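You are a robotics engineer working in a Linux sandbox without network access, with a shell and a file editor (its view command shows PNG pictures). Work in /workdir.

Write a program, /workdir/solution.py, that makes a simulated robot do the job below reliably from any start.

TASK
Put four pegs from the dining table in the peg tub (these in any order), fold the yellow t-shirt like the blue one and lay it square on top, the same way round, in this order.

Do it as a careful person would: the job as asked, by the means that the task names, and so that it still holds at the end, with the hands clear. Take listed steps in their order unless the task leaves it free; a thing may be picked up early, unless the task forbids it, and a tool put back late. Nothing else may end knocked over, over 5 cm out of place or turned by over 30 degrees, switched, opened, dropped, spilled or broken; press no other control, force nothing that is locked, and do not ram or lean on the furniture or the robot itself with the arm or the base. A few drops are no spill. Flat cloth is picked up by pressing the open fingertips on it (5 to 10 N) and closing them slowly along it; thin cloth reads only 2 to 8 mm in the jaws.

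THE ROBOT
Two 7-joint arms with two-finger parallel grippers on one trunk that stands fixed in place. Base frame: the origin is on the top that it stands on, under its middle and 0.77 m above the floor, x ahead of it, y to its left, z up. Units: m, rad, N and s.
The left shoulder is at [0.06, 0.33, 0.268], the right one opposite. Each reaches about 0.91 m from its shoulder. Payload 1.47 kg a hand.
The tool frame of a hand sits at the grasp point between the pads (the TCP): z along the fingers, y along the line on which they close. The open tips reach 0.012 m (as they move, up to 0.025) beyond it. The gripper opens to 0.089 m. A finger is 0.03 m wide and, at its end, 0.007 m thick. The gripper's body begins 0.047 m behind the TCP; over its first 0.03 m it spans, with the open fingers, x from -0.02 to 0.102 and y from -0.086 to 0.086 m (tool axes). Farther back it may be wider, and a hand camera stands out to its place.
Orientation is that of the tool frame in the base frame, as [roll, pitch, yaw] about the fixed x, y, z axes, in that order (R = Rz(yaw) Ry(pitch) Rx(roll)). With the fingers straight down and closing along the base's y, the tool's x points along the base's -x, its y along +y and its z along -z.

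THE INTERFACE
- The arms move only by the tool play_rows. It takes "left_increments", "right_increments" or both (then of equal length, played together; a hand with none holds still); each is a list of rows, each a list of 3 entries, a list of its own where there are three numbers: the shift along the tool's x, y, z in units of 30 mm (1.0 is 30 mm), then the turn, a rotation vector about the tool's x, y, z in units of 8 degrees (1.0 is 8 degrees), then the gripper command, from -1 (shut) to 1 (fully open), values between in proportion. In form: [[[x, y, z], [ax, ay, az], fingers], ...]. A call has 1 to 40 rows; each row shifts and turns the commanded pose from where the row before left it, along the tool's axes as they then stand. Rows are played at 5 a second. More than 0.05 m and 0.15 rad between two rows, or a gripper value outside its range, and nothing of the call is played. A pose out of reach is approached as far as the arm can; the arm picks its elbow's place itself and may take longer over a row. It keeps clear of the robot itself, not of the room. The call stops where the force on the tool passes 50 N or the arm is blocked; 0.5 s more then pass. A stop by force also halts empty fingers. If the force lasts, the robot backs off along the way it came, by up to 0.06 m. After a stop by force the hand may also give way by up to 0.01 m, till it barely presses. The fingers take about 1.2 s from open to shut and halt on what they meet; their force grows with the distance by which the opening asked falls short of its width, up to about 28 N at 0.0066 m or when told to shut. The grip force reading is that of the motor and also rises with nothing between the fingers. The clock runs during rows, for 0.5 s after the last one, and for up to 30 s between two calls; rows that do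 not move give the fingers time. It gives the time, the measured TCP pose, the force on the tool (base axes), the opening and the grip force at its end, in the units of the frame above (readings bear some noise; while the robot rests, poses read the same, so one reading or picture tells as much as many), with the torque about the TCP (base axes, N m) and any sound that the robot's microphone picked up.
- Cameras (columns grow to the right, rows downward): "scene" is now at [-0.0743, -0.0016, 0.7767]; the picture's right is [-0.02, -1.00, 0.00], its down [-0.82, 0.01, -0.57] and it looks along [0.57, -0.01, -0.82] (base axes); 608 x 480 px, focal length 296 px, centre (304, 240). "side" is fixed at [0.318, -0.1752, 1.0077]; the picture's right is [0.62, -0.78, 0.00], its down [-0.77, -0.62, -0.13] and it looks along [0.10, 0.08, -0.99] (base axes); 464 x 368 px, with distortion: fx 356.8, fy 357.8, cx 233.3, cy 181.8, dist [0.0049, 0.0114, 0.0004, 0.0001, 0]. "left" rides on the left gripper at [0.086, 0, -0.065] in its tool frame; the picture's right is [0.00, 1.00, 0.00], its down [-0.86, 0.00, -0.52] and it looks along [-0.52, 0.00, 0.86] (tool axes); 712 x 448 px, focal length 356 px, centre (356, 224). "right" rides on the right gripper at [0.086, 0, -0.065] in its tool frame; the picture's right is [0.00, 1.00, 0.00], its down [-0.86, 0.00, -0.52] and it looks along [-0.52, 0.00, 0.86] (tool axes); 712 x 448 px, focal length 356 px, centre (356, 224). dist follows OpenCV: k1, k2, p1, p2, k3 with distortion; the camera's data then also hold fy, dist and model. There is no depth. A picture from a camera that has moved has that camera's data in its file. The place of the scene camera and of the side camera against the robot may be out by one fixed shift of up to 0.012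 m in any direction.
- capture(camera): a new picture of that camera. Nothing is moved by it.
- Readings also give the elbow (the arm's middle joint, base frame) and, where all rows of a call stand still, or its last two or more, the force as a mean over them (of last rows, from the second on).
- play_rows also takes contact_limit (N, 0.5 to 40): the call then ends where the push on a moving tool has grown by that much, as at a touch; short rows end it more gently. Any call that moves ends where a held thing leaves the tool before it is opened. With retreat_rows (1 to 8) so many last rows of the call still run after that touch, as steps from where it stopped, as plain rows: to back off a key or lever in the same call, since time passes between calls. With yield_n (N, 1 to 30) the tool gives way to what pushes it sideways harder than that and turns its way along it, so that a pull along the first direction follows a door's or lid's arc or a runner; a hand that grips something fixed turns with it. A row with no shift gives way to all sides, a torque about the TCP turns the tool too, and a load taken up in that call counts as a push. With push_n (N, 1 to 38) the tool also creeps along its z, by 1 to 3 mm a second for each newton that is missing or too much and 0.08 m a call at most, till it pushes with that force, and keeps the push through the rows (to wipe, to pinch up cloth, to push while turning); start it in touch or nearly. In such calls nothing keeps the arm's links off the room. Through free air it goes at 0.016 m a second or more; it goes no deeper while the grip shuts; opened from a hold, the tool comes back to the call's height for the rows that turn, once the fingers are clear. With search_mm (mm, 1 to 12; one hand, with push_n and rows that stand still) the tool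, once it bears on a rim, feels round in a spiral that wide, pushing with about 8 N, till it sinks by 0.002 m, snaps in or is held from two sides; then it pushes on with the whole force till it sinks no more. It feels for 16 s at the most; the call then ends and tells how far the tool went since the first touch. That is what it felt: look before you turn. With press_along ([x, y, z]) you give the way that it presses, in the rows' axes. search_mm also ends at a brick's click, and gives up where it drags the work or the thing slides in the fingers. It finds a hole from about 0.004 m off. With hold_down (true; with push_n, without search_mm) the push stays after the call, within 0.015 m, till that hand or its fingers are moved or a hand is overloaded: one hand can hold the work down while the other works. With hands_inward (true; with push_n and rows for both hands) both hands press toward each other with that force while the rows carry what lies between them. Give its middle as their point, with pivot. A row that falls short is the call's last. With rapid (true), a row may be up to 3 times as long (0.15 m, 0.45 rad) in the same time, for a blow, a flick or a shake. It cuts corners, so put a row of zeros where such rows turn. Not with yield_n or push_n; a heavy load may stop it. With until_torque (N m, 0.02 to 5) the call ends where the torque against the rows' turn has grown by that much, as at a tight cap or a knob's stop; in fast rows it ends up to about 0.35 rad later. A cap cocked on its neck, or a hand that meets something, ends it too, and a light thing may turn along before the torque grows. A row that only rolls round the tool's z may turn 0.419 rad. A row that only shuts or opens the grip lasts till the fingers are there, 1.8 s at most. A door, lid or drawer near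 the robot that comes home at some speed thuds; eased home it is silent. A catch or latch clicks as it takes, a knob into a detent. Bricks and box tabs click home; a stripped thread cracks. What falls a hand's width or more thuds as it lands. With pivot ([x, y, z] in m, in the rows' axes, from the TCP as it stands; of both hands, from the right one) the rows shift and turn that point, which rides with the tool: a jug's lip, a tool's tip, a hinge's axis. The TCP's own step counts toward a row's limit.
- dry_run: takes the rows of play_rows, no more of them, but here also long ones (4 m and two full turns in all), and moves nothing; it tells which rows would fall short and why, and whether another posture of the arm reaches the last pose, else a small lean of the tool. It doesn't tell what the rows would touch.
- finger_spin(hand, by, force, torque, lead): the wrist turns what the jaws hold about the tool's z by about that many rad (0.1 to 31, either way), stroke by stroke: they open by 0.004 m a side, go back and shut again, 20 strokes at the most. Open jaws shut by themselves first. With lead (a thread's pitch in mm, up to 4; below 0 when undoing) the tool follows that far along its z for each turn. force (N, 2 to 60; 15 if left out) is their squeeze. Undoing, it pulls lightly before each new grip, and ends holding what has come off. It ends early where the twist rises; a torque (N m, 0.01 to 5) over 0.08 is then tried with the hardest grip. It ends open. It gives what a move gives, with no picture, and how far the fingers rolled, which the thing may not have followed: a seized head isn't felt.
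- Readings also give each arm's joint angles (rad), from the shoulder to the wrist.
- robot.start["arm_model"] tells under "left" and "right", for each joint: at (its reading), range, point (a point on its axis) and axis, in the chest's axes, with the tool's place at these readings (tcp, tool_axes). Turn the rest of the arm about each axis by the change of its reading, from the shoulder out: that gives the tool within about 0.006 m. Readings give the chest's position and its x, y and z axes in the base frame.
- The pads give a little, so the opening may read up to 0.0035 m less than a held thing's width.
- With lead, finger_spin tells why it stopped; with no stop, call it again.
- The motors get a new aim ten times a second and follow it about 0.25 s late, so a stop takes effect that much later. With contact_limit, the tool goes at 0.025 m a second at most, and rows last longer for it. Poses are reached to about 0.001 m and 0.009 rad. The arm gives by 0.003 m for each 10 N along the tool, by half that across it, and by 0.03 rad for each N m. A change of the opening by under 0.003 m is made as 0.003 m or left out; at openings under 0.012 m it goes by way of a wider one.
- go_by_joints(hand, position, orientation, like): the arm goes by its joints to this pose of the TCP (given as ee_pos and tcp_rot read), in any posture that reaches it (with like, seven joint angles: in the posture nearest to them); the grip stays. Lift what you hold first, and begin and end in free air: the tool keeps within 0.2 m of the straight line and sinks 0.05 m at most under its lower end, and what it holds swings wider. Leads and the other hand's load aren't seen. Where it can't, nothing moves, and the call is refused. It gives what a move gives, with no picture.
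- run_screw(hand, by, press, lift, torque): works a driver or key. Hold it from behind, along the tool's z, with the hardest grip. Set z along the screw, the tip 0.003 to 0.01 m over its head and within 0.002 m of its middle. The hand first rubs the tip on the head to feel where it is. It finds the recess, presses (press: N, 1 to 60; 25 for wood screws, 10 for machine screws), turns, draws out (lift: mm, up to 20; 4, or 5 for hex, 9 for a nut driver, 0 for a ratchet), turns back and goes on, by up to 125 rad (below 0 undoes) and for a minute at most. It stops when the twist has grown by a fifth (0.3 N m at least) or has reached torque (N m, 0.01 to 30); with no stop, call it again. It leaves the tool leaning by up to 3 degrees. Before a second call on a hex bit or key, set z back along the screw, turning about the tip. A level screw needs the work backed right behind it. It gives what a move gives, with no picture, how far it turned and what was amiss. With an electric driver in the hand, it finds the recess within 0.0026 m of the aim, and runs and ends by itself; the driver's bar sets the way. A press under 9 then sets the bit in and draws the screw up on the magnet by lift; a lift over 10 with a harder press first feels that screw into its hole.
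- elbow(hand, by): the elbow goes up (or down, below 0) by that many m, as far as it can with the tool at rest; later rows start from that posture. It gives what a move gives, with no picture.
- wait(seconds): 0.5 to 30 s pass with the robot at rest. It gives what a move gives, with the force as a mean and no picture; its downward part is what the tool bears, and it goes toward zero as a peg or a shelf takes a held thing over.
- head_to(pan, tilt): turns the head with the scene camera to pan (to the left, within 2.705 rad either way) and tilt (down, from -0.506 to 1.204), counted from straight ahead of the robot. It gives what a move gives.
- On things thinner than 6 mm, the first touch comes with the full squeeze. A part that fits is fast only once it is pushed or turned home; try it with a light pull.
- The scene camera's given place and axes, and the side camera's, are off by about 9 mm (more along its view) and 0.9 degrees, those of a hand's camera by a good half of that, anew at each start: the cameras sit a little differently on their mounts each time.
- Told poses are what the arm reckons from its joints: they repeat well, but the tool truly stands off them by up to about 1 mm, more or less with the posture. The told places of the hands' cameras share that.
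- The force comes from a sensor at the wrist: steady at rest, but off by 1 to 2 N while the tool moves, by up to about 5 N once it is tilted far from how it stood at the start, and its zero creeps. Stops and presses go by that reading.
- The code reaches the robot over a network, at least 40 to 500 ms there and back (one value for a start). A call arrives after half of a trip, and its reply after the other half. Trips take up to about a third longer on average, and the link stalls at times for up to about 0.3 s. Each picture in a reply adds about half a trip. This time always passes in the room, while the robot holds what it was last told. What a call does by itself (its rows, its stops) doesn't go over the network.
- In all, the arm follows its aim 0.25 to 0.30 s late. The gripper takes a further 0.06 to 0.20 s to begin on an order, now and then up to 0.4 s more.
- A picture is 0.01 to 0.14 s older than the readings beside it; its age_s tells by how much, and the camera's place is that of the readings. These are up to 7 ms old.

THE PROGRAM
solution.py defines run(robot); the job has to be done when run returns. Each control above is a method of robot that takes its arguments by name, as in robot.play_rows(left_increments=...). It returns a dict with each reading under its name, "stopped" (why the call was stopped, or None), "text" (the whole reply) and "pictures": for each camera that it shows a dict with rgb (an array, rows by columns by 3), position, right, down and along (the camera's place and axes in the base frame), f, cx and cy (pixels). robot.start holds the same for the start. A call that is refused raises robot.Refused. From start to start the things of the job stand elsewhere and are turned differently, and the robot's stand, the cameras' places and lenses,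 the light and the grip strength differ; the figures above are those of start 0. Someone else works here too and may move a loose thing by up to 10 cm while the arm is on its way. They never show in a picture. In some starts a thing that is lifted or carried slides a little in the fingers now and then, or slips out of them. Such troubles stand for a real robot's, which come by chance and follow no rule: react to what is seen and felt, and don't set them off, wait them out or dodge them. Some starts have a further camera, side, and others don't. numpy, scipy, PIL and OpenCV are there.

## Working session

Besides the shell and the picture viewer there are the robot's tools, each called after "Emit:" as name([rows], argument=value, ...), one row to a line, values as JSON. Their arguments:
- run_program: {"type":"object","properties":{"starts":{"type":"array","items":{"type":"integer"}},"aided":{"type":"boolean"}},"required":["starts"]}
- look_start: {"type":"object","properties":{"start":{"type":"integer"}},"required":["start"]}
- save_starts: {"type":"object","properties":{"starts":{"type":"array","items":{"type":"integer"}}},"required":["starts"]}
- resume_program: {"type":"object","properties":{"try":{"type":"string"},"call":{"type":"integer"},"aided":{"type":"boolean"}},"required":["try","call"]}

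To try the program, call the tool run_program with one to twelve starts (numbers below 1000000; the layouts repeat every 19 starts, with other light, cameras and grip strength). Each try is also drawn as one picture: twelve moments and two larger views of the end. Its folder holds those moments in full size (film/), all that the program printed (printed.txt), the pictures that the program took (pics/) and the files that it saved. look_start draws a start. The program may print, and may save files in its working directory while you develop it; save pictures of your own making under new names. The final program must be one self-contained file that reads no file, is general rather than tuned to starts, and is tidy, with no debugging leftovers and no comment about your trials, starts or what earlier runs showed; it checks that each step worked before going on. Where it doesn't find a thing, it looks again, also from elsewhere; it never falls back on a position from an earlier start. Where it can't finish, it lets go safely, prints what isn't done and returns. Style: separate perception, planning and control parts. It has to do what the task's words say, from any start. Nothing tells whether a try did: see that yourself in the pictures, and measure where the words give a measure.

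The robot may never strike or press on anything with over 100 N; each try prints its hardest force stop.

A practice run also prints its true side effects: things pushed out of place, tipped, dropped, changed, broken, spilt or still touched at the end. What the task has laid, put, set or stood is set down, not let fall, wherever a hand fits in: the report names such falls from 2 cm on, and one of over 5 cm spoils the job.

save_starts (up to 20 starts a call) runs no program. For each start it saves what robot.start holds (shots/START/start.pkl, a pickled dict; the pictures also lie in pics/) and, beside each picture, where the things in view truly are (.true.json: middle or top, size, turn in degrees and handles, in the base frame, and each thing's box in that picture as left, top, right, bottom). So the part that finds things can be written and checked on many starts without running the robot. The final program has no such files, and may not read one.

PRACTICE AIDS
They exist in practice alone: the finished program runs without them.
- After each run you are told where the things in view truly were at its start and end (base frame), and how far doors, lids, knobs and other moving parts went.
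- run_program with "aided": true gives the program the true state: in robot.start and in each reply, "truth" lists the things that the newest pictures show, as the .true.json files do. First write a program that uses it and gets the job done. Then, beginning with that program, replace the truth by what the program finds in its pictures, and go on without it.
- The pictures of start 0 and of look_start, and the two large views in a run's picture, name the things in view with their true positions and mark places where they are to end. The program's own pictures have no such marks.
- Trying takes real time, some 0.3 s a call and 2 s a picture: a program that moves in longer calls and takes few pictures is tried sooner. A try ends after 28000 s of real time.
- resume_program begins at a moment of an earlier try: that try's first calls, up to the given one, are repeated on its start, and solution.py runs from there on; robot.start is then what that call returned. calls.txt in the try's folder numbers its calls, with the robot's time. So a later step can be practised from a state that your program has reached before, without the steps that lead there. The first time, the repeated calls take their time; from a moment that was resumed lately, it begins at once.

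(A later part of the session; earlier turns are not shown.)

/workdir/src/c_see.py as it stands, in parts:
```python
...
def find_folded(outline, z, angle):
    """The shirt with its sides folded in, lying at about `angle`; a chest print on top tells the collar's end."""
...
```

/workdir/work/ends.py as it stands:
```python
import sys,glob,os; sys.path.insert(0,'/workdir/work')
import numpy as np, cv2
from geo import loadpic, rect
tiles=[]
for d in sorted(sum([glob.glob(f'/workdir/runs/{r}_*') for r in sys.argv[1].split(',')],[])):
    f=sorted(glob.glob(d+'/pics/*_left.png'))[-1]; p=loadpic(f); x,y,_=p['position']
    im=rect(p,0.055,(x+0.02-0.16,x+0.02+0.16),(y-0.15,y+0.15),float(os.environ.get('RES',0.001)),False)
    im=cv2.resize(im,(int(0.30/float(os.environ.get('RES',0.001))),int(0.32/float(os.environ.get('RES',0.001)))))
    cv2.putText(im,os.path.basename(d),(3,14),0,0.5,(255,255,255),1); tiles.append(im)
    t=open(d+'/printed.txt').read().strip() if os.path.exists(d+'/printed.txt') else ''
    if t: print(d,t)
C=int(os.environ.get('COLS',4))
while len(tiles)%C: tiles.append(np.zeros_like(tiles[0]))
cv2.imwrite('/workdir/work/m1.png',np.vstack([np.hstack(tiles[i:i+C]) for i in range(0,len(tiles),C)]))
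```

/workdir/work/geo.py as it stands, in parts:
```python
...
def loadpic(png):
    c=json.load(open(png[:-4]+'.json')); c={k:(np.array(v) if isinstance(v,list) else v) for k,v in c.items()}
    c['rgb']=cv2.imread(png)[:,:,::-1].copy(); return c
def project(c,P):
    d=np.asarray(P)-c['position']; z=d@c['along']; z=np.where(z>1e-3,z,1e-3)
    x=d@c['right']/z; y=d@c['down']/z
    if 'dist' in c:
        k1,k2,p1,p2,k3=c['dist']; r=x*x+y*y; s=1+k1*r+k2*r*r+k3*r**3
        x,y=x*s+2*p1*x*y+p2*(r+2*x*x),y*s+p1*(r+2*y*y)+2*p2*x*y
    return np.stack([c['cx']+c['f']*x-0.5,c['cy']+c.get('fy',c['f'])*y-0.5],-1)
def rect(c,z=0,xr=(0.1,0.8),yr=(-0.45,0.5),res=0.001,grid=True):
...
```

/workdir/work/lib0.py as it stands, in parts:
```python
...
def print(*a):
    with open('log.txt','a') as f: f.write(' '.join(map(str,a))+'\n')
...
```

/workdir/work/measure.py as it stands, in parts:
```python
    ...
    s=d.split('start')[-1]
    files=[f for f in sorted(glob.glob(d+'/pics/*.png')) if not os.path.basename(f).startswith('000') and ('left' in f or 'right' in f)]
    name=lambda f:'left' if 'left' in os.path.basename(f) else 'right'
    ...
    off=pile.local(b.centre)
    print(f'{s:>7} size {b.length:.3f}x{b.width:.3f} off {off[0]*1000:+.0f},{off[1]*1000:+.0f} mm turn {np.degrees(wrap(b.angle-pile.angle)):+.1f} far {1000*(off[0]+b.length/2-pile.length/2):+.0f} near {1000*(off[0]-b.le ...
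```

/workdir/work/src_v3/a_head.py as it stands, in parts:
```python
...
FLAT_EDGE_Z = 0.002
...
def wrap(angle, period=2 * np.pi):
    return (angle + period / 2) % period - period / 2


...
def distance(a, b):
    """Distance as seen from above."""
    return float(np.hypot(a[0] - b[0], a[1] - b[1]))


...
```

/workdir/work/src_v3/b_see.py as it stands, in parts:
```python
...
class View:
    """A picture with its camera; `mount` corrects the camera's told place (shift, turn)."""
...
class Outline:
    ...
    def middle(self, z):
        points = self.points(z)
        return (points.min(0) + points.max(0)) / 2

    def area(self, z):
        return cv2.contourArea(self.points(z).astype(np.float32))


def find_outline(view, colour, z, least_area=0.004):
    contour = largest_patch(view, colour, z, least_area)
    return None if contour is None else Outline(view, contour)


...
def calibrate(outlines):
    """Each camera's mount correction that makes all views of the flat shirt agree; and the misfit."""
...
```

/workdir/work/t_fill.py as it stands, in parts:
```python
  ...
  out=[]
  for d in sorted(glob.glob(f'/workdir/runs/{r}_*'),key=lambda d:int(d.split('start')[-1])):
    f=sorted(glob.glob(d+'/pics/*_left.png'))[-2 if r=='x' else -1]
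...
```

Emit:
run_program(starts=[66465,197207,142874,464852,585978,308921,476008,678967,128862,716552,312374,18229])

```text
start 66465: the program ran to its end; ended at 358 s after 202 calls; force stops 0; side effects: none; picture: runs/038_start66465/film.png
truly, at the start (base frame, m): peg middle [0.575, -0.259, 0.008], turned 178.0 degrees; line tub top [0.354, -0.204, 0.004], turned 97.0 degrees; peg middle [0.25, -0.251, 0.008], turned 80.0 degrees; peg middle [0.41, -0.323, 0.008], turned 108.0 degrees; peg middle [0.49, -0.317, 0.008], turned -12.0 degrees; yellow t-shirt middle [0.457, 0.03, 0.002], its own corners (two of the hem, then the upper outer ends) [[0.226, -0.137, 0.002], [0.226, 0.196, 0.002], [0.572, 0.282, 0.003], [0.572, -0.222, 0.003]], the middle of its top edge [0.66, 0.03, 0.002], 100% lying open; peg tub middle [0.354, -0.204, 0.028], turned 97.0 degrees; folded blue t-shirt middle [0.348, 0.345, 0.031], turned -87.0 degrees
truly, at the end (base frame, m): peg middle [0.376, -0.202, 0.012], turned -83.0 degrees; line tub top [0.354, -0.204, 0.004], turned 97.0 degrees; peg middle [0.339, -0.208, 0.012], turned 97.0 degrees; peg middle [0.352, -0.185, 0.028], turned -174.0 degrees; peg middle [0.358, -0.223, 0.028], turned 7.0 degrees; yellow t-shirt middle [0.333, 0.339, 0.053], its own corners (two of the hem, then the upper outer ends) [[0.431, 0.393, 0.05], [0.437, 0.315, 0.048], [0.352, 0.375, 0.054], [0.31, 0.335, 0.046]], the middle of its top edge [0.439, 0.339, 0.044], 28% lying open; folded blue t-shirt middle [0.348, 0.345, 0.031], turned -87.0 degrees; folded green t-shirt middle [0.353, 0.351, 0.01], turned -90.0 degrees; peg tub middle [0.354, -0.204, 0.028], turned 97.0 degrees

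start 197207: the program ran to its end; ended at 370 s after 212 calls; force stops 0; side effects: none; picture: runs/038_start197207/film.png
truly, at the start (base frame, m): peg middle [0.65, -0.295, 0.008], turned 179.0 degrees; line tub top [0.291, -0.211, 0.004], turned 103.0 degrees; peg middle [0.616, -0.349, 0.008], turned -171.0 degrees; peg middle [0.404, -0.235, 0.008], turned 92.0 degrees; peg middle [0.467, -0.303, 0.008], turned -71.0 degrees; yellow t-shirt middle [0.457, 0.03, 0.002], its own corners (two of the hem, then the upper outer ends) [[0.226, -0.136, 0.002], [0.225, 0.197, 0.002], [0.572, 0.283, 0.003], [0.572, -0.222, 0.003]], the middle of its top edge [0.66, 0.03, 0.002], 100% lying open; peg tub middle [0.291, -0.211, 0.028], turned 103.0 degrees; folded blue t-shirt middle [0.364, 0.357, 0.031], turned -90.0 degrees
truly, at the end (base frame, m): peg middle [0.314, -0.205, 0.012], turned -75.0 degrees; line tub top [0.292, -0.212, 0.004], turned 103.0 degrees; peg middle [0.275, -0.215, 0.012], turned -77.0 degrees; peg middle [0.288, -0.191, 0.028], turned 16.0 degrees; peg middle [0.295, -0.228, 0.028], turned 13.0 degrees; yellow t-shirt middle [0.355, 0.359, 0.052], its own corners (two of the hem, then the upper outer ends) [[0.459, 0.388, 0.052], [0.46, 0.317, 0.052], [0.371, 0.405, 0.063], [0.362, 0.406, 0.05]], the middle of its top edge [0.463, 0.355, 0.05], 27% lying open; folded blue t-shirt middle [0.365, 0.357, 0.031], turned -90.0 degrees; folded green t-shirt middle [0.37, 0.363, 0.01], turned -93.0 degrees; peg tub middle [0.292, -0.212, 0.028], turned 103.0 degrees

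start 142874: the program ran to its end; ended at 371 s after 213 calls; force stops 0; side effects: none; picture: runs/038_start142874/film.png
truly, at the start (base frame, m): peg middle [0.564, -0.418, 0.008], turned 38.0 degrees; line tub top [0.259, -0.267, 0.004], turned 84.0 degrees; peg middle [0.431, -0.351, 0.008], turned 70.0 degrees; peg middle [0.373, -0.307, 0.008], turned 104.0 degrees; peg middle [0.558, -0.323, 0.008], turned 179.0 degrees; yellow t-shirt middle [0.407, -0.02, 0.002], its own corners (two of the hem, then the upper outer ends) [[0.176, -0.187, 0.002], [0.176, 0.146, 0.002], [0.522, 0.232, 0.003], [0.522, -0.272, 0.003]], the middle of its top edge [0.61, -0.02, 0.002], 100% lying open; peg tub middle [0.259, -0.267, 0.028], turned 84.0 degrees; folded blue t-shirt middle [0.293, 0.275, 0.031], turned -89.0 degrees
truly, at the end (base frame, m): peg middle [0.287, -0.27, 0.012], turned 82.0 degrees; line tub top [0.26, -0.268, 0.004], turned 84.0 degrees; peg middle [0.243, -0.267, 0.012], turned -95.0 degrees; peg middle [0.265, -0.248, 0.028], turned 172.0 degrees; peg middle [0.259, -0.286, 0.028], turned -6.0 degrees; yellow t-shirt middle [0.28, 0.278, 0.053], its own corners (two of the hem, then the upper outer ends) [[0.384, 0.302, 0.05], [0.378, 0.246, 0.052], [0.288, 0.321, 0.06], [0.281, 0.324, 0.05]], the middle of its top edge [0.387, 0.27, 0.044], 27% lying open; folded blue t-shirt middle [0.293, 0.275, 0.031], turned -89.0 degrees; folded green t-shirt middle [0.298, 0.282, 0.01], turned -91.0 degrees; peg tub middle [0.26, -0.268, 0.028], turned 84.0 degrees

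start 464852: the program ran to its end; ended at 435 s after 205 calls; force stops 0; side effects: none; picture: runs/038_start464852/film.png
truly, at the start (base frame, m): peg middle [0.56, -0.365, 0.008], turned 172.0 degrees; line tub top [0.44, -0.253, 0.004], turned 96.0 degrees; peg middle [0.706, -0.301, 0.008], turned -42.0 degrees; peg middle [0.612, -0.304, 0.008], turned -14.0 degrees; peg middle [0.213, -0.086, 0.008], turned 73.0 degrees; yellow t-shirt middle [0.507, -0.02, 0.002], its own corners (two of the hem, then the upper outer ends) [[0.276, -0.187, 0.002], [0.276, 0.146, 0.002], [0.622, 0.232, 0.003], [0.622, -0.272, 0.003]], the middle of its top edge [0.71, -0.02, 0.002], 100% lying open; peg tub middle [0.44, -0.253, 0.028], turned 96.0 degrees; folded blue t-shirt middle [0.393, 0.275, 0.031], turned -89.0 degrees; folded green t-shirt middle [0.398, 0.282, 0.01], turned -91.0 degrees
truly, at the end (base frame, m): peg middle [0.461, -0.25, 0.012], turned 93.0 degrees; line tub top [0.44, -0.252, 0.004], turned 96.0 degrees; peg middle [0.423, -0.254, 0.012], turned -85.0 degrees; peg middle [0.438, -0.232, 0.028], turned 8.0 degrees; peg middle [0.442, -0.269, 0.028], turned 6.0 degrees; yellow t-shirt middle [0.392, 0.28, 0.053], its own corners (two of the hem, then the upper outer ends) [[0.496, 0.32, 0.049], [0.491, 0.245, 0.048], [0.411, 0.327, 0.059], [0.396, 0.307, 0.046]], the middle of its top edge [0.5, 0.285, 0.044], 28% lying open; folded blue t-shirt middle [0.393, 0.275, 0.031], turned -89.0 degrees; folded green t-shirt middle [0.398, 0.282, 0.01], turned -91.0 degrees; peg tub middle [0.44, -0.252, 0.028], turned 96.0 degrees

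start 585978: the program ran to its end; ended at 390 s after 215 calls; force stops 0; side effects: none; picture: runs/038_start585978/film.png
truly, at the start (base frame, m): peg middle [0.618, -0.384, 0.008], turned -27.0 degrees; line tub top [0.291, -0.269, 0.004], turned 95.0 degrees; peg middle [0.384, -0.393, 0.008], turned 78.0 degrees; peg middle [0.519, -0.305, 0.008], turned 58.0 degrees; peg middle [0.7, -0.289, 0.008], turned 9.0 degrees; yellow t-shirt middle [0.507, -0.02, 0.002], its own corners (two of the hem, then the upper outer ends) [[0.276, -0.186, 0.002], [0.275, 0.147, 0.002], [0.622, 0.233, 0.003], [0.622, -0.272, 0.003]], the middle of its top edge [0.71, -0.02, 0.002], 100% lying open; folded blue t-shirt middle [0.393, 0.275, 0.031], turned -89.0 degrees; folded green t-shirt middle [0.398, 0.282, 0.01], turned -91.0 degrees; peg tub middle [0.291, -0.269, 0.028], turned 95.0 degrees
truly, at the end (base frame, m): peg middle [0.314, -0.269, 0.012], turned 92.0 degrees; line tub top [0.292, -0.27, 0.004], turned 95.0 degrees; peg middle [0.275, -0.271, 0.012], turned 94.0 degrees; peg middle [0.288, -0.249, 0.028], turned 7.0 degrees; peg middle [0.293, -0.287, 0.028], turned 6.0 degrees; yellow t-shirt middle [0.383, 0.28, 0.054], its own corners (two of the hem, then the upper outer ends) [[0.486, 0.301, 0.056], [0.485, 0.257, 0.049], [0.398, 0.328, 0.063], [0.366, 0.328, 0.05]], the middle of its top edge [0.491, 0.275, 0.047], 25% lying open; folded blue t-shirt middle [0.393, 0.275, 0.031], turned -89.0 degrees; peg tub middle [0.292, -0.27, 0.028], turned 95.0 degrees; folded green t-shirt middle [0.398, 0.282, 0.01], turned -91.0 degrees

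start 308921: the program ran to its end; ended at 441 s after 233 calls; force stops 0; side effects: none; picture: runs/038_start308921/film.png
truly, at the start (base frame, m): peg middle [0.68, -0.358, 0.008], turned 27.0 degrees; line tub top [0.328, -0.211, 0.004], turned 96.0 degrees; peg middle [0.564, -0.305, 0.008], turned -77.0 degrees; peg middle [0.684, -0.211, 0.008], turned -173.0 degrees; peg middle [0.371, -0.33, 0.008], turned 70.0 degrees; yellow t-shirt middle [0.507, 0.03, 0.002], its own corners (two of the hem, then the upper outer ends) [[0.276, -0.137, 0.002], [0.276, 0.196, 0.002], [0.622, 0.282, 0.003], [0.622, -0.222, 0.003]], the middle of its top edge [0.71, 0.03, 0.002], 100% lying open; peg tub middle [0.328, -0.211, 0.028], turned 96.0 degrees; folded blue t-shirt middle [0.4, 0.335, 0.031], turned -89.0 degrees; folded green t-shirt middle [0.406, 0.341, 0.01], turned -92.0 degrees
truly, at the end (base frame, m): peg middle [0.351, -0.21, 0.012], turned -82.0 degrees; line tub top [0.329, -0.212, 0.004], turned 96.0 degrees; peg middle [0.312, -0.214, 0.012], turned 97.0 degrees; peg middle [0.326, -0.191, 0.028], turned 8.0 degrees; peg middle [0.33, -0.229, 0.028], turned 8.0 degrees; yellow t-shirt middle [0.39, 0.335, 0.053], its own corners (two of the hem, then the upper outer ends) [[0.492, 0.35, 0.051], [0.497, 0.304, 0.052], [0.411, 0.388, 0.058], [0.388, 0.372, 0.05]], the middle of its top edge [0.496, 0.336, 0.051], 27% lying open; folded blue t-shirt middle [0.401, 0.335, 0.031], turned -89.0 degrees; folded green t-shirt middle [0.406, 0.341, 0.01], turned -92.0 degrees; peg tub middle [0.329, -0.212, 0.028], turned 96.0 degrees

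start 476008: the program ran to its end; ended at 389 s after 219 calls; force stops 0; side effects: none; picture: runs/038_start476008/film.png
truly, at the start (base frame, m): peg middle [0.57, -0.306, 0.008], turned -50.0 degrees; line tub top [0.227, -0.268, 0.004], turned 90.0 degrees; peg middle [0.396, -0.295, 0.008], turned 107.0 degrees; peg middle [0.132, -0.168, 0.008], turned 155.0 degrees; peg middle [0.471, -0.308, 0.008], turned -154.0 degrees; yellow t-shirt middle [0.407, -0.02, 0.002], its own corners (two of the hem, then the upper outer ends) [[0.176, -0.187, 0.002], [0.176, 0.146, 0.002], [0.522, 0.232, 0.003], [0.522, -0.272, 0.003]], the middle of its top edge [0.61, -0.02, 0.002], 100% lying open; peg tub middle [0.227, -0.268, 0.028], turned 90.0 degrees; folded blue t-shirt middle [0.293, 0.286, 0.031], turned -87.0 degrees; folded green t-shirt middle [0.298, 0.292, 0.01], turned -90.0 degrees
truly, at the end (base frame, m): peg middle [0.254, -0.27, 0.012], turned -88.0 degrees; line tub top [0.229, -0.268, 0.004], turned 89.0 degrees; peg middle [0.209, -0.269, 0.012], turned 88.0 degrees; peg middle [0.229, -0.25, 0.028], turned 179.0 degrees; peg middle [0.227, -0.285, 0.028], turned -3.0 degrees; yellow t-shirt middle [0.285, 0.288, 0.053], its own corners (two of the hem, then the upper outer ends) [[0.388, 0.318, 0.052], [0.396, 0.265, 0.05], [0.299, 0.335, 0.06], [0.287, 0.321, 0.051]], the middle of its top edge [0.39, 0.293, 0.049], 27% lying open; folded blue t-shirt middle [0.293, 0.286, 0.031], turned -87.0 degrees; folded green t-shirt middle [0.298, 0.292, 0.01], turned -90.0 degrees; peg tub middle [0.229, -0.268, 0.028], turned 89.0 degrees

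start 678967: the program ran to its end; ended at 371 s after 207 calls; force stops 0; side effects: none; picture: runs/038_start678967/film.png
truly, at the start (base frame, m): peg middle [0.413, -0.317, 0.008], turned 94.0 degrees; line tub top [0.336, -0.207, 0.004], turned 91.0 degrees; peg middle [0.629, -0.247, 0.008], turned 48.0 degrees; peg middle [0.632, -0.332, 0.008], turned 89.0 degrees; peg middle [0.456, -0.287, 0.008], turned -98.0 degrees; yellow t-shirt middle [0.457, 0.03, 0.002], its own corners (two of the hem, then the upper outer ends) [[0.226, -0.137, 0.002], [0.226, 0.196, 0.002], [0.572, 0.282, 0.003], [0.572, -0.222, 0.003]], the middle of its top edge [0.66, 0.03, 0.002], 100% lying open; peg tub middle [0.336, -0.207, 0.028], turned 91.0 degrees
truly, at the end (base frame, m): peg middle [0.357, -0.208, 0.012], turned -88.0 degrees; line tub top [0.336, -0.207, 0.004], turned 91.0 degrees; peg middle [0.319, -0.208, 0.012], turned -88.0 degrees; peg middle [0.335, -0.187, 0.028], turned 4.0 degrees; peg middle [0.336, -0.225, 0.028], turned 1.0 degrees; yellow t-shirt middle [0.336, 0.317, 0.053], its own corners (two of the hem, then the upper outer ends) [[0.438, 0.352, 0.051], [0.442, 0.294, 0.051], [0.353, 0.36, 0.054], [0.355, 0.329, 0.047]], the middle of its top edge [0.441, 0.326, 0.048], 26% lying open; folded blue t-shirt middle [0.345, 0.318, 0.031], turned -89.0 degrees; folded green t-shirt middle [0.35, 0.325, 0.01], turned -91.0 degrees; peg tub middle [0.336, -0.207, 0.028], turned 91.0 degrees

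start 128862: the program ran to its end; ended at 428 s after 223 calls; force stops 0; side effects: none; picture: runs/038_start128862/film.png
truly, at the start (base frame, m): peg middle [0.128, -0.001, 0.008], turned 15.0 degrees; line tub top [0.223, -0.213, 0.004], turned 85.0 degrees; peg middle [0.455, -0.348, 0.008], turned -87.0 degrees; peg middle [0.599, -0.307, 0.008], turned 111.0 degrees; peg middle [0.35, -0.318, 0.008], turned 70.0 degrees; yellow t-shirt middle [0.457, 0.03, 0.002], its own corners (two of the hem, then the upper outer ends) [[0.226, -0.136, 0.002], [0.225, 0.197, 0.002], [0.572, 0.283, 0.003], [0.572, -0.222, 0.003]], the middle of its top edge [0.66, 0.03, 0.002], 100% lying open; peg tub middle [0.223, -0.213, 0.028], turned 85.0 degrees; folded blue t-shirt middle [0.35, 0.343, 0.031], turned -87.0 degrees; folded green t-shirt middle [0.356, 0.35, 0.01], turned -89.0 degrees
truly, at the end (base frame, m): peg middle [0.247, -0.212, 0.012], turned -92.0 degrees; line tub top [0.224, -0.212, 0.004], turned 85.0 degrees; peg middle [0.206, -0.211, 0.012], turned 85.0 degrees; peg middle [0.229, -0.191, 0.028], turned -3.0 degrees; peg middle [0.223, -0.23, 0.028], turned -4.0 degrees; yellow t-shirt middle [0.347, 0.344, 0.052], its own corners (two of the hem, then the upper outer ends) [[0.443, 0.385, 0.049], [0.457, 0.313, 0.049], [0.358, 0.391, 0.062], [0.345, 0.375, 0.05]], the middle of its top edge [0.458, 0.352, 0.044], 28% lying open; folded blue t-shirt middle [0.351, 0.343, 0.031], turned -87.0 degrees; folded green t-shirt middle [0.356, 0.35, 0.01], turned -89.0 degrees; peg tub middle [0.224, -0.212, 0.028], turned 85.0 degrees

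start 716552: the program ran to its end; ended at 443 s after 213 calls; force stops 0; side effects: none; picture: runs/038_start716552/film.png
truly, at the start (base frame, m): peg middle [0.565, -0.303, 0.008], turned -3.0 degrees; line tub top [0.266, -0.263, 0.004], turned 91.0 degrees; peg middle [0.649, -0.225, 0.008], turned 76.0 degrees; peg middle [0.488, -0.381, 0.008], turned 154.0 degrees; peg middle [0.39, -0.282, 0.008], turned 46.0 degrees; yellow t-shirt middle [0.457, -0.02, 0.002], its own corners (two of the hem, then the upper outer ends) [[0.226, -0.187, 0.002], [0.226, 0.146, 0.002], [0.572, 0.232, 0.003], [0.572, -0.272, 0.003]], the middle of its top edge [0.66, -0.02, 0.002], 100% lying open; peg tub middle [0.266, -0.263, 0.028], turned 91.0 degrees; folded blue t-shirt middle [0.343, 0.275, 0.031], turned -89.0 degrees; folded green t-shirt middle [0.348, 0.282, 0.01], turned -91.0 degrees
truly, at the end (base frame, m): peg middle [0.287, -0.262, 0.012], turned 91.0 degrees; line tub top [0.267, -0.264, 0.004], turned 91.0 degrees; peg middle [0.251, -0.263, 0.012], turned 89.0 degrees; peg middle [0.271, -0.243, 0.028], turned 178.0 degrees; peg middle [0.268, -0.281, 0.028], turned 2.0 degrees; yellow t-shirt middle [0.334, 0.277, 0.053], its own corners (two of the hem, then the upper outer ends) [[0.434, 0.303, 0.048], [0.436, 0.237, 0.048], [0.353, 0.322, 0.06], [0.343, 0.31, 0.05]], the middle of its top edge [0.439, 0.284, 0.047], 27% lying open; folded blue t-shirt middle [0.343, 0.275, 0.031], turned -89.0 degrees; folded green t-shirt middle [0.348, 0.282, 0.01], turned -91.0 degrees; peg tub middle [0.267, -0.264, 0.028], turned 91.0 degrees

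start 312374: the program ran to its end; ended at 390 s after 213 calls; force stops 0; side effects: none; picture: runs/038_start312374/film.png
truly, at the start (base frame, m): peg middle [0.422, -0.195, 0.008], turned 92.0 degrees; line tub top [0.219, -0.21, 0.004], turned 78.0 degrees; peg middle [0.566, -0.272, 0.008], turned 170.0 degrees; peg middle [0.414, -0.335, 0.008], turned 76.0 degrees; peg middle [0.539, -0.373, 0.008], turned 158.0 degrees; yellow t-shirt middle [0.457, 0.03, 0.002], its own corners (two of the hem, then the upper outer ends) [[0.226, -0.137, 0.002], [0.226, 0.196, 0.002], [0.572, 0.282, 0.003], [0.572, -0.222, 0.003]], the middle of its top edge [0.66, 0.03, 0.002], 100% lying open; folded blue t-shirt middle [0.345, 0.322, 0.031], turned -89.0 degrees; peg tub middle [0.219, -0.21, 0.028], turned 78.0 degrees; folded green t-shirt middle [0.35, 0.328, 0.01], turned -92.0 degrees
truly, at the end (base frame, m): peg middle [0.242, -0.213, 0.012], turned 77.0 degrees; line tub top [0.221, -0.208, 0.004], turned 78.0 degrees; peg middle [0.202, -0.207, 0.012], turned -98.0 degrees; peg middle [0.226, -0.187, 0.028], turned -8.0 degrees; peg middle [0.217, -0.225, 0.028], turned 168.0 degrees; yellow t-shirt middle [0.337, 0.323, 0.053], its own corners (two of the hem, then the upper outer ends) [[0.442, 0.352, 0.051], [0.444, 0.3, 0.052], [0.35, 0.369, 0.061], [0.329, 0.373, 0.05]], the middle of its top edge [0.442, 0.324, 0.049], 27% lying open; folded blue t-shirt middle [0.346, 0.322, 0.031], turned -89.0 degrees; folded green t-shirt middle [0.351, 0.328, 0.01], turned -91.0 degrees; peg tub middle [0.221, -0.208, 0.028], turned 78.0 degrees

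start 18229: the program ran to its end; ended at 363 s after 213 calls; force stops 0; side effects: none; picture: runs/038_start18229/film.png
truly, at the start (base frame, m): peg middle [0.66, -0.261, 0.008], turned 103.0 degrees; line tub top [0.318, -0.213, 0.004], turned 84.0 degrees; peg middle [0.125, -0.063, 0.008], turned 18.0 degrees; peg middle [0.543, -0.343, 0.008], turned 112.0 degrees; peg middle [0.635, -0.338, 0.008], turned 14.0 degrees; yellow t-shirt middle [0.457, 0.03, 0.002], its own corners (two of the hem, then the upper outer ends) [[0.226, -0.137, 0.002], [0.226, 0.196, 0.002], [0.572, 0.282, 0.003], [0.572, -0.222, 0.003]], the middle of its top edge [0.66, 0.03, 0.002], 100% lying open; peg tub middle [0.318, -0.213, 0.028], turned 84.0 degrees; folded blue t-shirt middle [0.356, 0.342, 0.031], turned -90.0 degrees; folded green t-shirt middle [0.361, 0.348, 0.01], turned -92.0 degrees
truly, at the end (base frame, m): peg middle [0.342, -0.215, 0.012], turned 82.0 degrees; line tub top [0.318, -0.213, 0.004], turned 84.0 degrees; peg middle [0.305, -0.21, 0.012], turned -95.0 degrees; peg middle [0.321, -0.193, 0.028], turned 171.0 degrees; peg middle [0.315, -0.231, 0.028], turned -6.0 degrees; yellow t-shirt middle [0.345, 0.351, 0.053], its own corners (two of the hem, then the upper outer ends) [[0.452, 0.372, 0.05], [0.447, 0.319, 0.051], [0.359, 0.405, 0.059], [0.348, 0.396, 0.05]], the middle of its top edge [0.45, 0.337, 0.05], 26% lying open; folded blue t-shirt middle [0.357, 0.342, 0.031], turned -90.0 degrees; folded green t-shirt middle [0.362, 0.348, 0.01], turned -92.0 degrees; peg tub middle [0.318, -0.213, 0.028], turned 84.0 degrees
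```

```bash
cd /workdir; cp solution.py work/final_038.py; RES=0.0009 COLS=4 python3 work/ends.py 038; python3 work/measure.py 038 "66465:.348,.345,-87 197207:.365,.357,-90 142874:.293,.275,-89 464852:.393,.275,-89 585978:.393,.275,-89 308921:.401,.335,-89 476008:.293,.286,-87 678967:.345,.318,-89 128862:.351,.343,-87 716552:.343,.275,-89 312374:.346,.322,-89 18229:.357,.342,-90" 2>&1 | cut -c1-120 || true; sed -i 's/sh.creased/sh.rumpled/' work/measure.py;  python3 work/measure.py 038 "66465:.348,.345,-87 197207:.365,.357,-90 142874:.293,.275,-89 464852:.393,.275,-89 585978:.393,.275,-89 308921:.401,.335,-89 476008:.293,.286,-87 678967:.345,.318,-89 128862:.351,.343,-87 716552:.343,.275,-89 312374:.346,.322,-89 18229:.357,.342,-90" | cut -c1-100
```

```text
Traceback (most recent call last):
  File "/workdir/work/measure.py", line 19, in <module>
    print(f'{s:>7} size {b.length:.3f}x{b.width:.3f} off {off[0]*1000:+.0f},{off[1]*1000:+.0f} mm turn {np.degrees(wrap(
                                                                                                                        
AttributeError: 'Shirt' object has no attribute 'creased'
 128862 size 0.225x0.191 off +9,+3 mm turn +2.1 far +7 near +11 corners 12 out 3 creased False | see
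 142874 size 0.221x0.190 off -3,+4 mm turn -1.4 far -7 near +2 corners 7 out 2 creased False | seen 
  18229 size 0.228x0.181 off -2,+6 mm turn -3.1 far -2 near -1 corners 13 out 2 creased False | seen
 197207 size 0.224x0.187 off -1,-0 mm turn +0.0 far -3 near +1 corners 1 out 2 creased False | seen 
 308921 size 0.221x0.178 off -2,-1 mm turn +0.3 far -6 near +2 corners 2 out 2 creased False | seen 
 312374 size 0.225x0.181 off +1,-1 mm turn +1.5 far -1 near +3 corners 4 out 2 creased False | seen 
 464852 size 0.225x0.192 off +9,+4 mm turn -0.8 far +7 near +11 corners 10 out 2 creased False | see
 476008 size 0.223x0.181 off +1,+1 mm turn +2.2 far -2 near +4 corners 6 out 3 creased False | seen 
 585978 size 0.224x0.177 off +1,+3 mm turn +0.8 far -2 near +3 corners 4 out 2 creased False | seen 
  66465 size 0.215x0.195 off -6,-3 mm turn +1.7 far -13 near +1 corners 9 out 3 creased False | seen
 678967 size 0.226x0.179 off +0,-2 mm turn +2.3 far -1 near +1 corners 6 out 1 creased False | seen 
 716552 size 0.222x0.184 off +0,+2 mm turn +0.7 far -3 near +3 corners 4 out 2 creased False | seen 
```

View /workdir/work/m1.png

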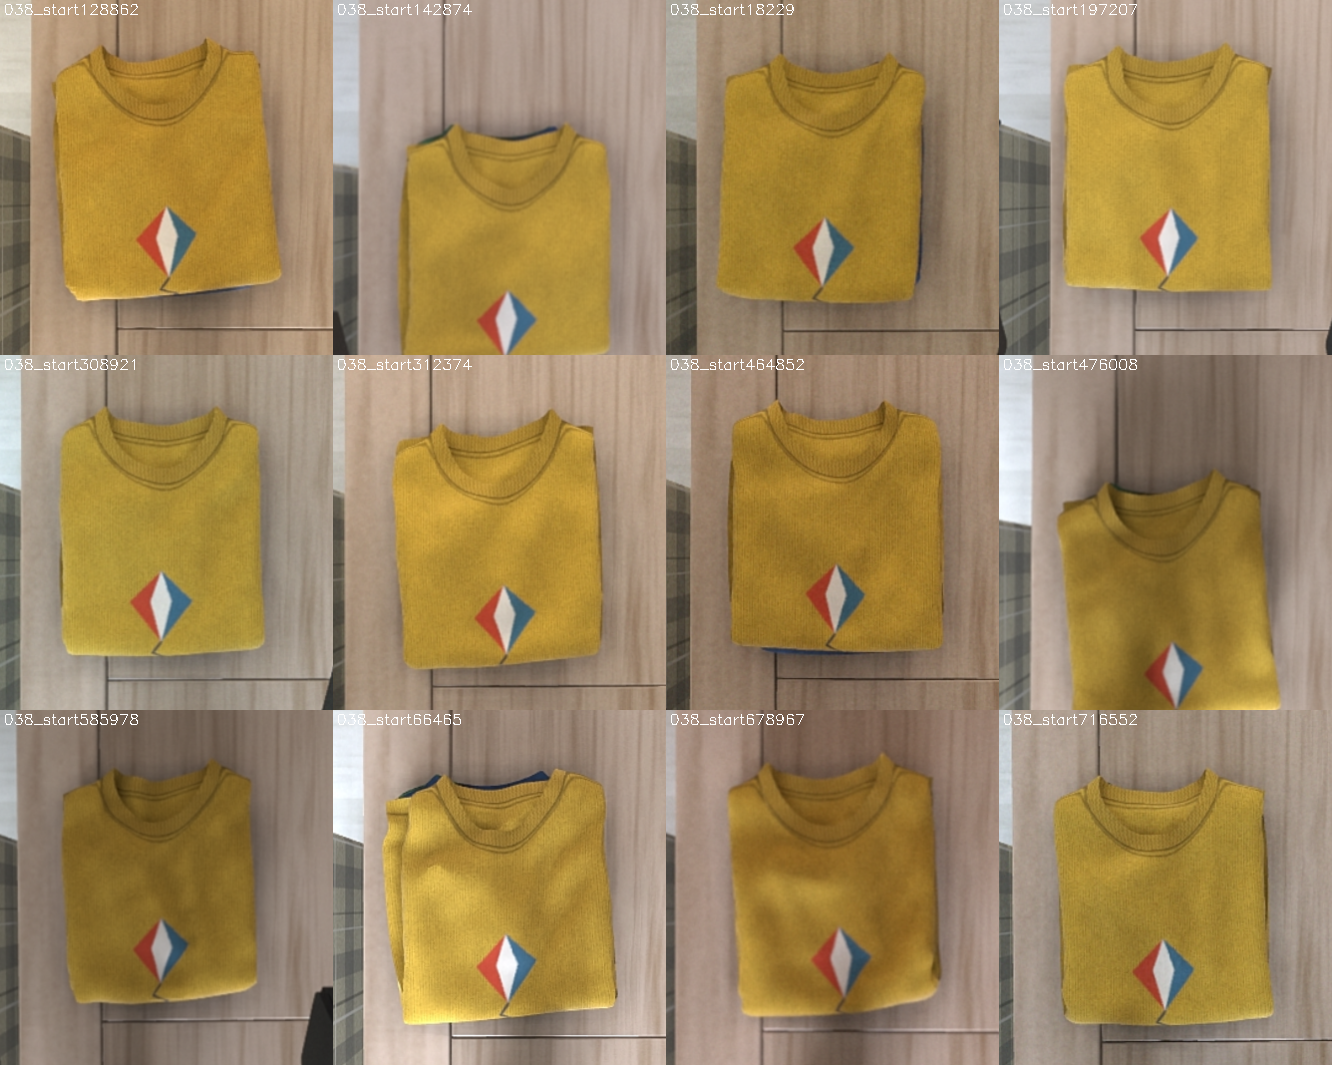

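```bash
cd /workdir; cat > work/stages.py <<'EOF'
# usage: stages.py dir[,dir...]  top-down crops of the high looks at the yellow shirt after the pegs
import sys,glob,os; sys.path.insert(0,'/workdir/work')
import numpy as np, cv2
from geo import loadpic, rect
from scipy.spatial.transform import Rotation as Rot
G={}; exec(open('/workdir/work/final_038.py').read(),G); globals().update(G)
rows=[]; res=float(os.environ.get('RES',0.0012))
for pat in sys.argv[1].split(','):
  for d in sorted(glob.glob('/workdir/runs/'+pat)):
    files=[f for f in sorted(glob.glob(d+'/pics/*.png')) if not os.path.basename(f).startswith('000') and ('left' in f or 'right' in f)]
    name=lambda f:'left' if 'left' in os.path.basename(f) else 'right'
    mounts,_=calibrate([find_outline(View(name(f),loadpic(f)),'yellow',FLAT_EDGE_Z) for f in files[:6]])
    tiles=[]; last=None
    for f in files[12:]:
        c=loadpic(f)
        if abs(c['position'][2]-0.45)>0.005: continue
        v=View(name(f),c,mounts[name(f)]); o=find_outline(v,'yellow',0.005)
        if o is None or o.area(0.005)>0.1: continue
        z=0.05 if o.middle(0.005)[1]>0.2 else 0.01; m=o.middle(z)
        if distance(m,c['position'])>0.15: continue
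        key=(m,o.area(z))
        if last and distance(m,last[0])<0.004 and abs(last[1]-key[1])<0.001: continue
        last=key
        c['position']=v.position; c['right'],c['down'],c['along']=v.axes.T
        im=cv2.resize(rect(c,z,(m[0]-0.24,m[0]+0.24),(m[1]-0.14,m[1]+0.14),res),(int(0.28/res),int(0.48/res)))
        cv2.putText(im,d.split('start')[-1]+' '+os.path.basename(f)[:3],(40,im.shape[0]-6),0,0.5,(0,255,255),1); tiles.append(im)
    n=int(os.environ.get('N',5)); tiles=tiles[-n:]
    rows.append(np.hstack([np.zeros_like(tiles[0])]*(n-len(tiles))+tiles))
cv2.imwrite('/workdir/work/m1.png',np.vstack(rows))
EOF
N=4 RES=0.0009 python3 work/stages.py 038_start66465,033_start500045
```

```text
(no output)
```

View /workdir/work/m1.png

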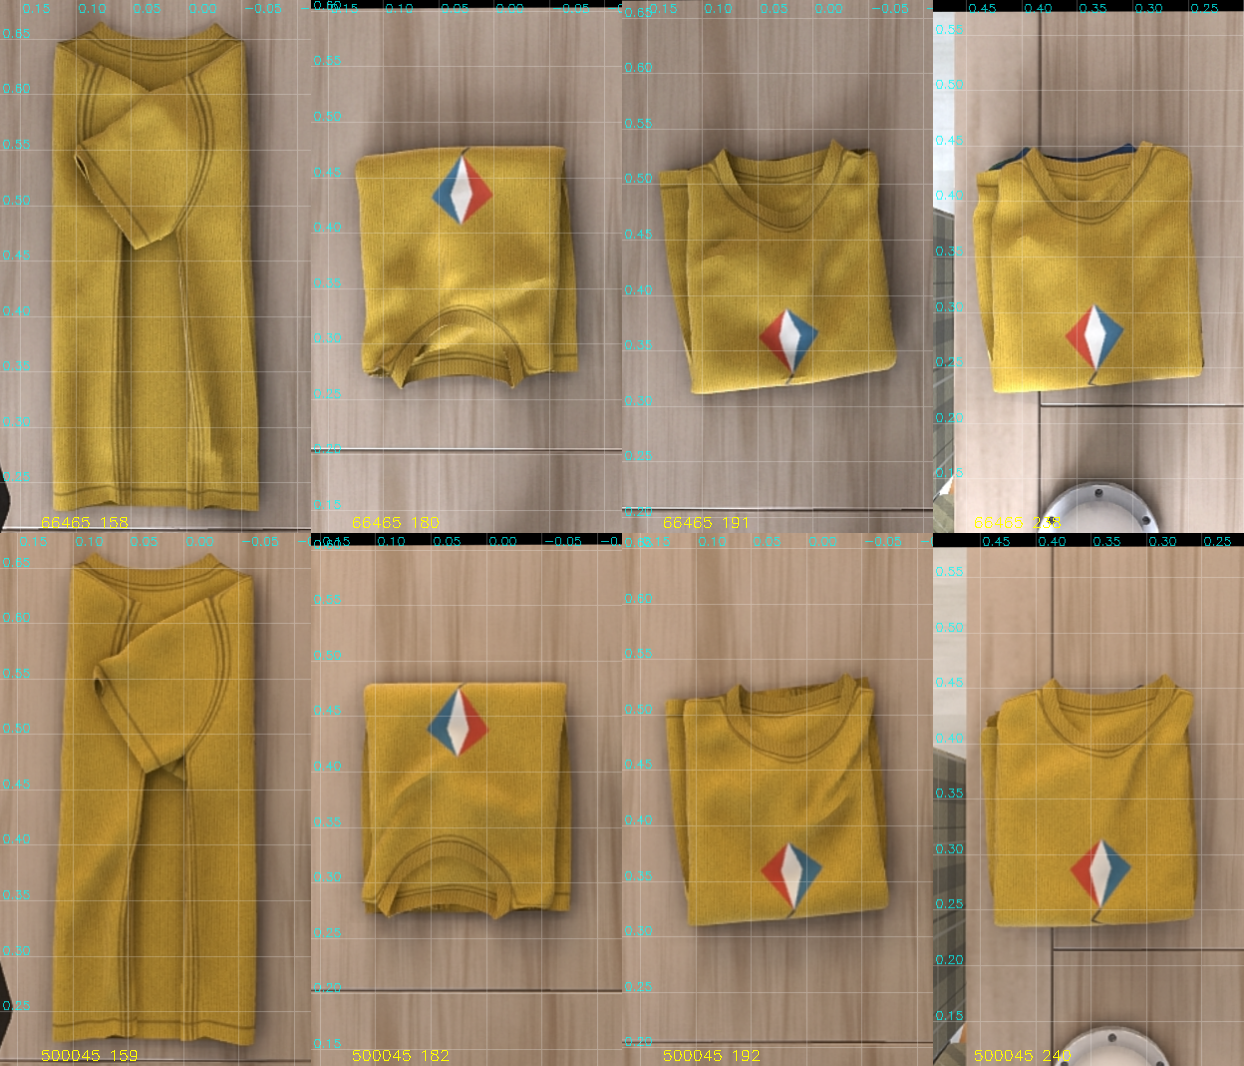

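```bash
cd /workdir; cat > work/strips.py <<'EOF'
# width profile of the strip, and how far the lower half shows beside the top half
import sys,glob,os; sys.path.insert(0,'/workdir/work')
import numpy as np, cv2
from geo import loadpic
G={}; exec(open('/workdir/work/final_038.py').read(),G); globals().update(G)
np.set_printoptions(linewidth=200,suppress=True)
P=[]
for r in sys.argv[1].split(','):
  for d in sorted(glob.glob(f'/workdir/runs/{r}_*'),key=lambda d:int(d.split('start')[-1])%19):
    files=[f for f in sorted(glob.glob(d+'/pics/*.png')) if not os.path.basename(f).startswith('000') and ('left' in f or 'right' in f)]
    name=lambda f:'left' if 'left' in os.path.basename(f) else 'right'
    mounts,_=calibrate([find_outline(View(name(f),loadpic(f)),'yellow',FLAT_EDGE_Z) for f in files[:6]])
    strip=None; packs=[]
    for f in files[12:]:
        c=loadpic(f)
        if abs(c['position'][2]-0.45)>0.005: continue
        v=View(name(f),c,mounts[name(f)]); o=find_outline(v,'yellow',0.005)
        if o is None or o.area(0.005)>0.09 or distance(o.middle(0.005),c['position'])>0.15: continue
        z=0.0525 if o.middle(0.005)[1]>0.2 else 0.005
        sh=find_folded(o,z,0.0)
        if sh.body.length>0.35: strip=sh
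        else: packs.append(sh)
    b=strip.body; al,ac=strip.edge.T
    prof=np.array([[1000*(s*ac[np.abs(al-k*b.length)<0.008]).max() for k in (-0.46,-0.25,0,0.2,0.38)] for s in (1,-1)])
    w=prof.sum(0); P.append(w)
    s=int(d.split('start')[-1]); print(f'{s:>7} L{s%19:<2} widths',w.round().astype(int),'mid',((prof[0]-prof[1])/2).round().astype(int),f'strip {np.degrees(b.angle):+.1f} packet {np.degrees(wrap(packs[0].body.angle-b.angle-np.pi)):+.1f} W {packs[0].body.width:.3f} -> {packs[-1].body.width:.3f} L {packs[0].body.length:.3f} -> {packs[-1].body.length:.3f}')
print('mean',np.mean(P,0).round(1),'sd',np.std(P,0).round(1))
EOF
python3 work/strips.py 032,033,038
```

```text
   2346 L9  widths [170 179 182 182 181] mid [ 0  0  0  1 -1] strip +1.5 packet -179.6 W 0.181 -> 0.179 L 0.214 -> 0.222
   1002 L14 widths [176 177 172 169 166] mid [1 0 0 1 0] strip +2.4 packet -0.7 W 0.178 -> 0.182 L 0.222 -> 0.227
 500023 L0  widths [173 177 179 180 179] mid [0 0 1 0 0] strip -0.1 packet +0.9 W 0.181 -> 0.180 L 0.222 -> 0.220
 500042 L0  widths [176 178 180 180 180] mid [-1  0  1  0 -1] strip +0.7 packet +0.6 W 0.184 -> 0.181 L 0.224 -> 0.222
 500025 L2  widths [177 182 182 182 181] mid [1 0 0 1 0] strip +0.3 packet -179.6 W 0.184 -> 0.186 L 0.219 -> 0.223
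 500045 L3  widths [186 186 179 175 170] mid [0 0 0 1 0] strip -1.0 packet +1.6 W 0.191 -> 0.187 L 0.216 -> 0.222
 500033 L10 widths [185 189 187 185 179] mid [ 0 -1  1 -1  0] strip +0.2 packet -1.2 W 0.191 -> 0.188 L 0.218 -> 0.225
 500034 L11 widths [183 185 185 181 180] mid [-1  0  0  0 -1] strip +1.2 packet +1.9 W 0.186 -> 0.183 L 0.221 -> 0.227
 500018 L14 widths [179 181 183 184 182] mid [0 0 0 0 0] strip +1.1 packet +0.3 W 0.181 -> 0.180 L 0.220 -> 0.224
 500002 L17 widths [171 177 178 176 175] mid [ 1 -1  0  0  1] strip +0.0 packet -1.2 W 0.179 -> 0.179 L 0.224 -> 0.227
 500059 L17 widths [186 189 188 184 183] mid [0 0 0 0 0] strip -0.6 packet +0.1 W 0.189 -> 0.189 L 0.217 -> 0.224
 500041 L18 widths [173 181 182 181 179] mid [ 1 -1 -1  0  1] strip +0.7 packet -0.1 W 0.183 -> 0.187 L 0.220 -> 0.223
 500003 L18 widths [179 182 184 182 179] mid [0 0 0 0 0] strip -1.6 packet +0.3 W 0.184 -> 0.185 L 0.220 -> 0.222
 500060 L18 widths [184 185 187 185 185] mid [-1  0  0  0 -1] strip +0.1 packet +0.3 W 0.188 -> 0.185 L 0.222 -> 0.224
 308921 L0  widths [173 179 181 178 177] mid [ 0 -1 -1  0  0] strip +5.6 packet -0.5 W 0.178 -> 0.178 L 0.214 -> 0.221
 476008 L1  widths [180 182 183 184 184] mid [-1  0  1  0 -1] strip +0.8 packet -180.0 W 0.184 -> 0.181 L 0.211 -> 0.223
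 678967 L2  widths [176 178 180 177 175] mid [1 0 0 0 0] strip +1.2 packet -1.9 W 0.179 -> 0.179 L 0.221 -> 0.226
  66465 L3  widths [188 188 181 179 176] mid [-1 -1  0 -1 -1] strip +1.0 packet +2.2 W 0.191 -> 0.195 L 0.220 -> 0.215
 128862 L4  widths [189 193 193 190 187] mid [0 0 0 0 0] strip +2.3 packet +0.8 W 0.195 -> 0.191 L 0.218 -> 0.225
 716552 L5  widths [182 187 187 184 184] mid [0 0 0 0 0] strip +2.5 packet -0.0 W 0.186 -> 0.184 L 0.217 -> 0.222
 197207 L6  widths [185 189 188 186 182] mid [-1  0  0  0 -1] strip +1.3 packet -179.6 W 0.190 -> 0.187 L 0.211 -> 0.224
  18229 L8  widths [183 182 181 181 180] mid [ 0 -1  0  1 -1] strip -0.2 packet -0.6 W 0.184 -> 0.181 L 0.216 -> 0.228
 142874 L13 widths [175 183 183 180 178] mid [ 0  0 -1  0  0] strip +1.3 packet +2.3 W 0.185 -> 0.190 L 0.216 -> 0.221
 312374 L14 widths [178 178 181 181 180] mid [-1  0  0  0  0] strip +0.9 packet +179.8 W 0.182 -> 0.181 L 0.215 -> 0.225
 464852 L17 widths [191 193 191 189 186] mid [-1 -1  0 -1 -1] strip -0.4 packet +0.1 W 0.194 -> 0.192 L 0.223 -> 0.225
 585978 L18 widths [175 178 180 180 180] mid [-1  0  0  0 -1] strip +0.1 packet +0.9 W 0.178 -> 0.177 L 0.214 -> 0.224
mean [179.8 182.9 183.  181.4 179.6] sd [5.8 4.9 4.3 4.2 4.5]
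```

```bash
cd /workdir; cat > work/hem.py <<'EOF'
import sys,glob,re,ast,numpy as np
R=[]
for d in sorted(sum([glob.glob(f'/workdir/runs/{r}_*') for r in sys.argv[1].split(',')],[]),key=lambda d:(d.split('/')[-1][:3],int(d.split('start')[-1]))):
    try: L=open(d+'/log.txt').read().split('\n')
    except Exception: continue
    seen=[]
    for i,l in enumerate(L):
        m=re.search(r'find_folded ShirtBox\(([-.\d]+),([-.\d]+) a([-.\d]+) L([.\d]+) W([.\d]+)',l)
        if m and 'truth' in L[i+2]: seen.append((list(map(float,m.groups())),ast.literal_eval(L[i+2].split('truth ')[1]),i))
    if len(seen)<2 or seen[1][0][3]>0.3 or any('INJECTED' in l for l in L[:seen[1][2]] if 'slip' in l): continue
    (x,y,a,Ln,W),t0,_=seen[0]; t1=seen[1][1]; a=np.radians(a); ac=np.array([-np.sin(a),np.cos(a)]); al=np.array([np.cos(a),np.sin(a)])
    f=lambda p:1000*((np.array(p)[...,:2]-[x,y])@ac); g=lambda p:1000*((np.array(p)[...,:2]-[x,y])@al)
    h0,h1=f(t0['own_corners'][:2]).mean(),f(t1['own_corners'][:2]).mean(); n0,n1=f(t0['neck']),f(t1['neck'])
    draw=g(t1['own_corners'][:2]).mean()-g(t0['own_corners'][:2]).mean()
    R.append((h1-h0,n1-n0,n1-n0-(h1-h0),draw,n0))
    v=[l for l in L if 'variant' in l]
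    print(d.split('/')[-1].ljust(14),f'y {y:+.3f} a {np.degrees(a):+.1f} draw {draw:3.0f} hem moved {h1-h0:+3.0f} neck was {n0:+3.0f} moved {n1-n0:+3.0f} rel {n1-n0-h1+h0:+3.0f}',v[0][-50:] if v and 'slip' not in v[0] else '')
R=np.array(R); print(R.mean(0).round(1),R.std(0).round(1))
EOF
ls runs | cut -d_ -f1 | uniq -c | tail -22 | tr '\n' ' '; python3 work/hem.py 020,021,022,026,027,028,034
```

```text
      2 014      12 015       1 016       1 017       1 018      12 019       2 020       1 021      12 022      12 023       2 024      12 025       1 026      11 027       1 028       2 032      12 033      12 034       6 035       6 036       5 037      12 038 020_start20    y -0.009 a -0.8 draw  98 hem moved  +1 neck was  +3 moved -10 rel -10 start 1 variant LAG=5
020_start32    y -0.005 a +0.4 draw  97 hem moved  -4 neck was  +3 moved  -5 rel  -1 start 7 variant SPREAD2=0.004;LAND=-0.004
021_start32    y -0.008 a +4.3 draw -110 hem moved +288 neck was  +2 moved +289 rel  +2 
022_start19    y +0.046 a +1.3 draw   3 hem moved  -3 neck was  +1 moved -11 rel  -9 start 13 variant PAT=10
022_start22    y +0.034 a +0.8 draw  47 hem moved  +2 neck was  -6 moved  +1 rel  -1 start 5 variant NPAT=3
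022_start23    y +0.045 a +0.6 draw  49 hem moved  -2 neck was  -3 moved  +1 rel  +2 start 4 variant SPREAD2=0.003
022_start24    y +0.006 a +1.5 draw  46 hem moved  +0 neck was  -3 moved  -9 rel -10 start 1 variant LAG=3
022_start26    y -0.023 a +0.3 draw   3 hem moved  +1 neck was  +1 moved  -8 rel  -9 start 18 variant PAT=4
022_start28    y +0.054 a +1.9 draw  44 hem moved  +1 neck was  -7 moved  +7 rel  +6 start 14 variant LAND=-0.003
022_start31    y +0.033 a +0.9 draw  52 hem moved -13 neck was  -8 moved  -9 rel  +4 start 14 variant LAND=-0.003
022_start33    y +0.046 a +1.5 draw  51 hem moved  -1 neck was  +3 moved  +4 rel  +5 start 5 variant NPAT=3
022_start35    y +0.028 a -0.1 draw  50 hem moved  +1 neck was  +3 moved  +4 rel  +4 start 7 variant SPREAD2=0.003;LAND=-0.003
022_start37    y -0.013 a +0.2 draw   4 hem moved  +1 neck was  +2 moved  -8 rel  -9 start 1 variant LAG=3
022_start39    y -0.012 a -0.1 draw  94 hem moved  -4 neck was  +2 moved  +3 rel  +8 start 5 variant NPAT=3
022_start44    y +0.040 a +0.5 draw  46 hem moved  +7 neck was  +2 moved  -9 rel -16 start 9 variant LAND=-0.003
027_start6     y +0.038 a +0.0 draw  52 hem moved  +3 neck was  +2 moved  +8 rel  +5 
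027_start7     y -0.021 a -0.1 draw   7 hem moved  +1 neck was  +3 moved  +4 rel  +3 
027_start11    y +0.030 a -0.3 draw  50 hem moved  -0 neck was  +1 moved  +9 rel  +9 variant 11 {'off': (0.03, 0.0, 0)}
034_start7     y -0.020 a -0.4 draw   4 hem moved  -1 neck was  +1 moved  -2 rel  -1 
034_start8     y +0.048 a +0.5 draw  44 hem moved  +2 neck was  +1 moved  -3 rel  -4 
034_start9     y +0.057 a +1.9 draw  57 hem moved +13 neck was  -1 moved  -0 rel -13 
034_start10    y +0.028 a -0.6 draw  53 hem moved -13 neck was  +2 moved  +3 rel +16 
[12.6 11.8 -0.8 38.2  0.2] [60.2 60.8  8.  42.5  3.3]
```

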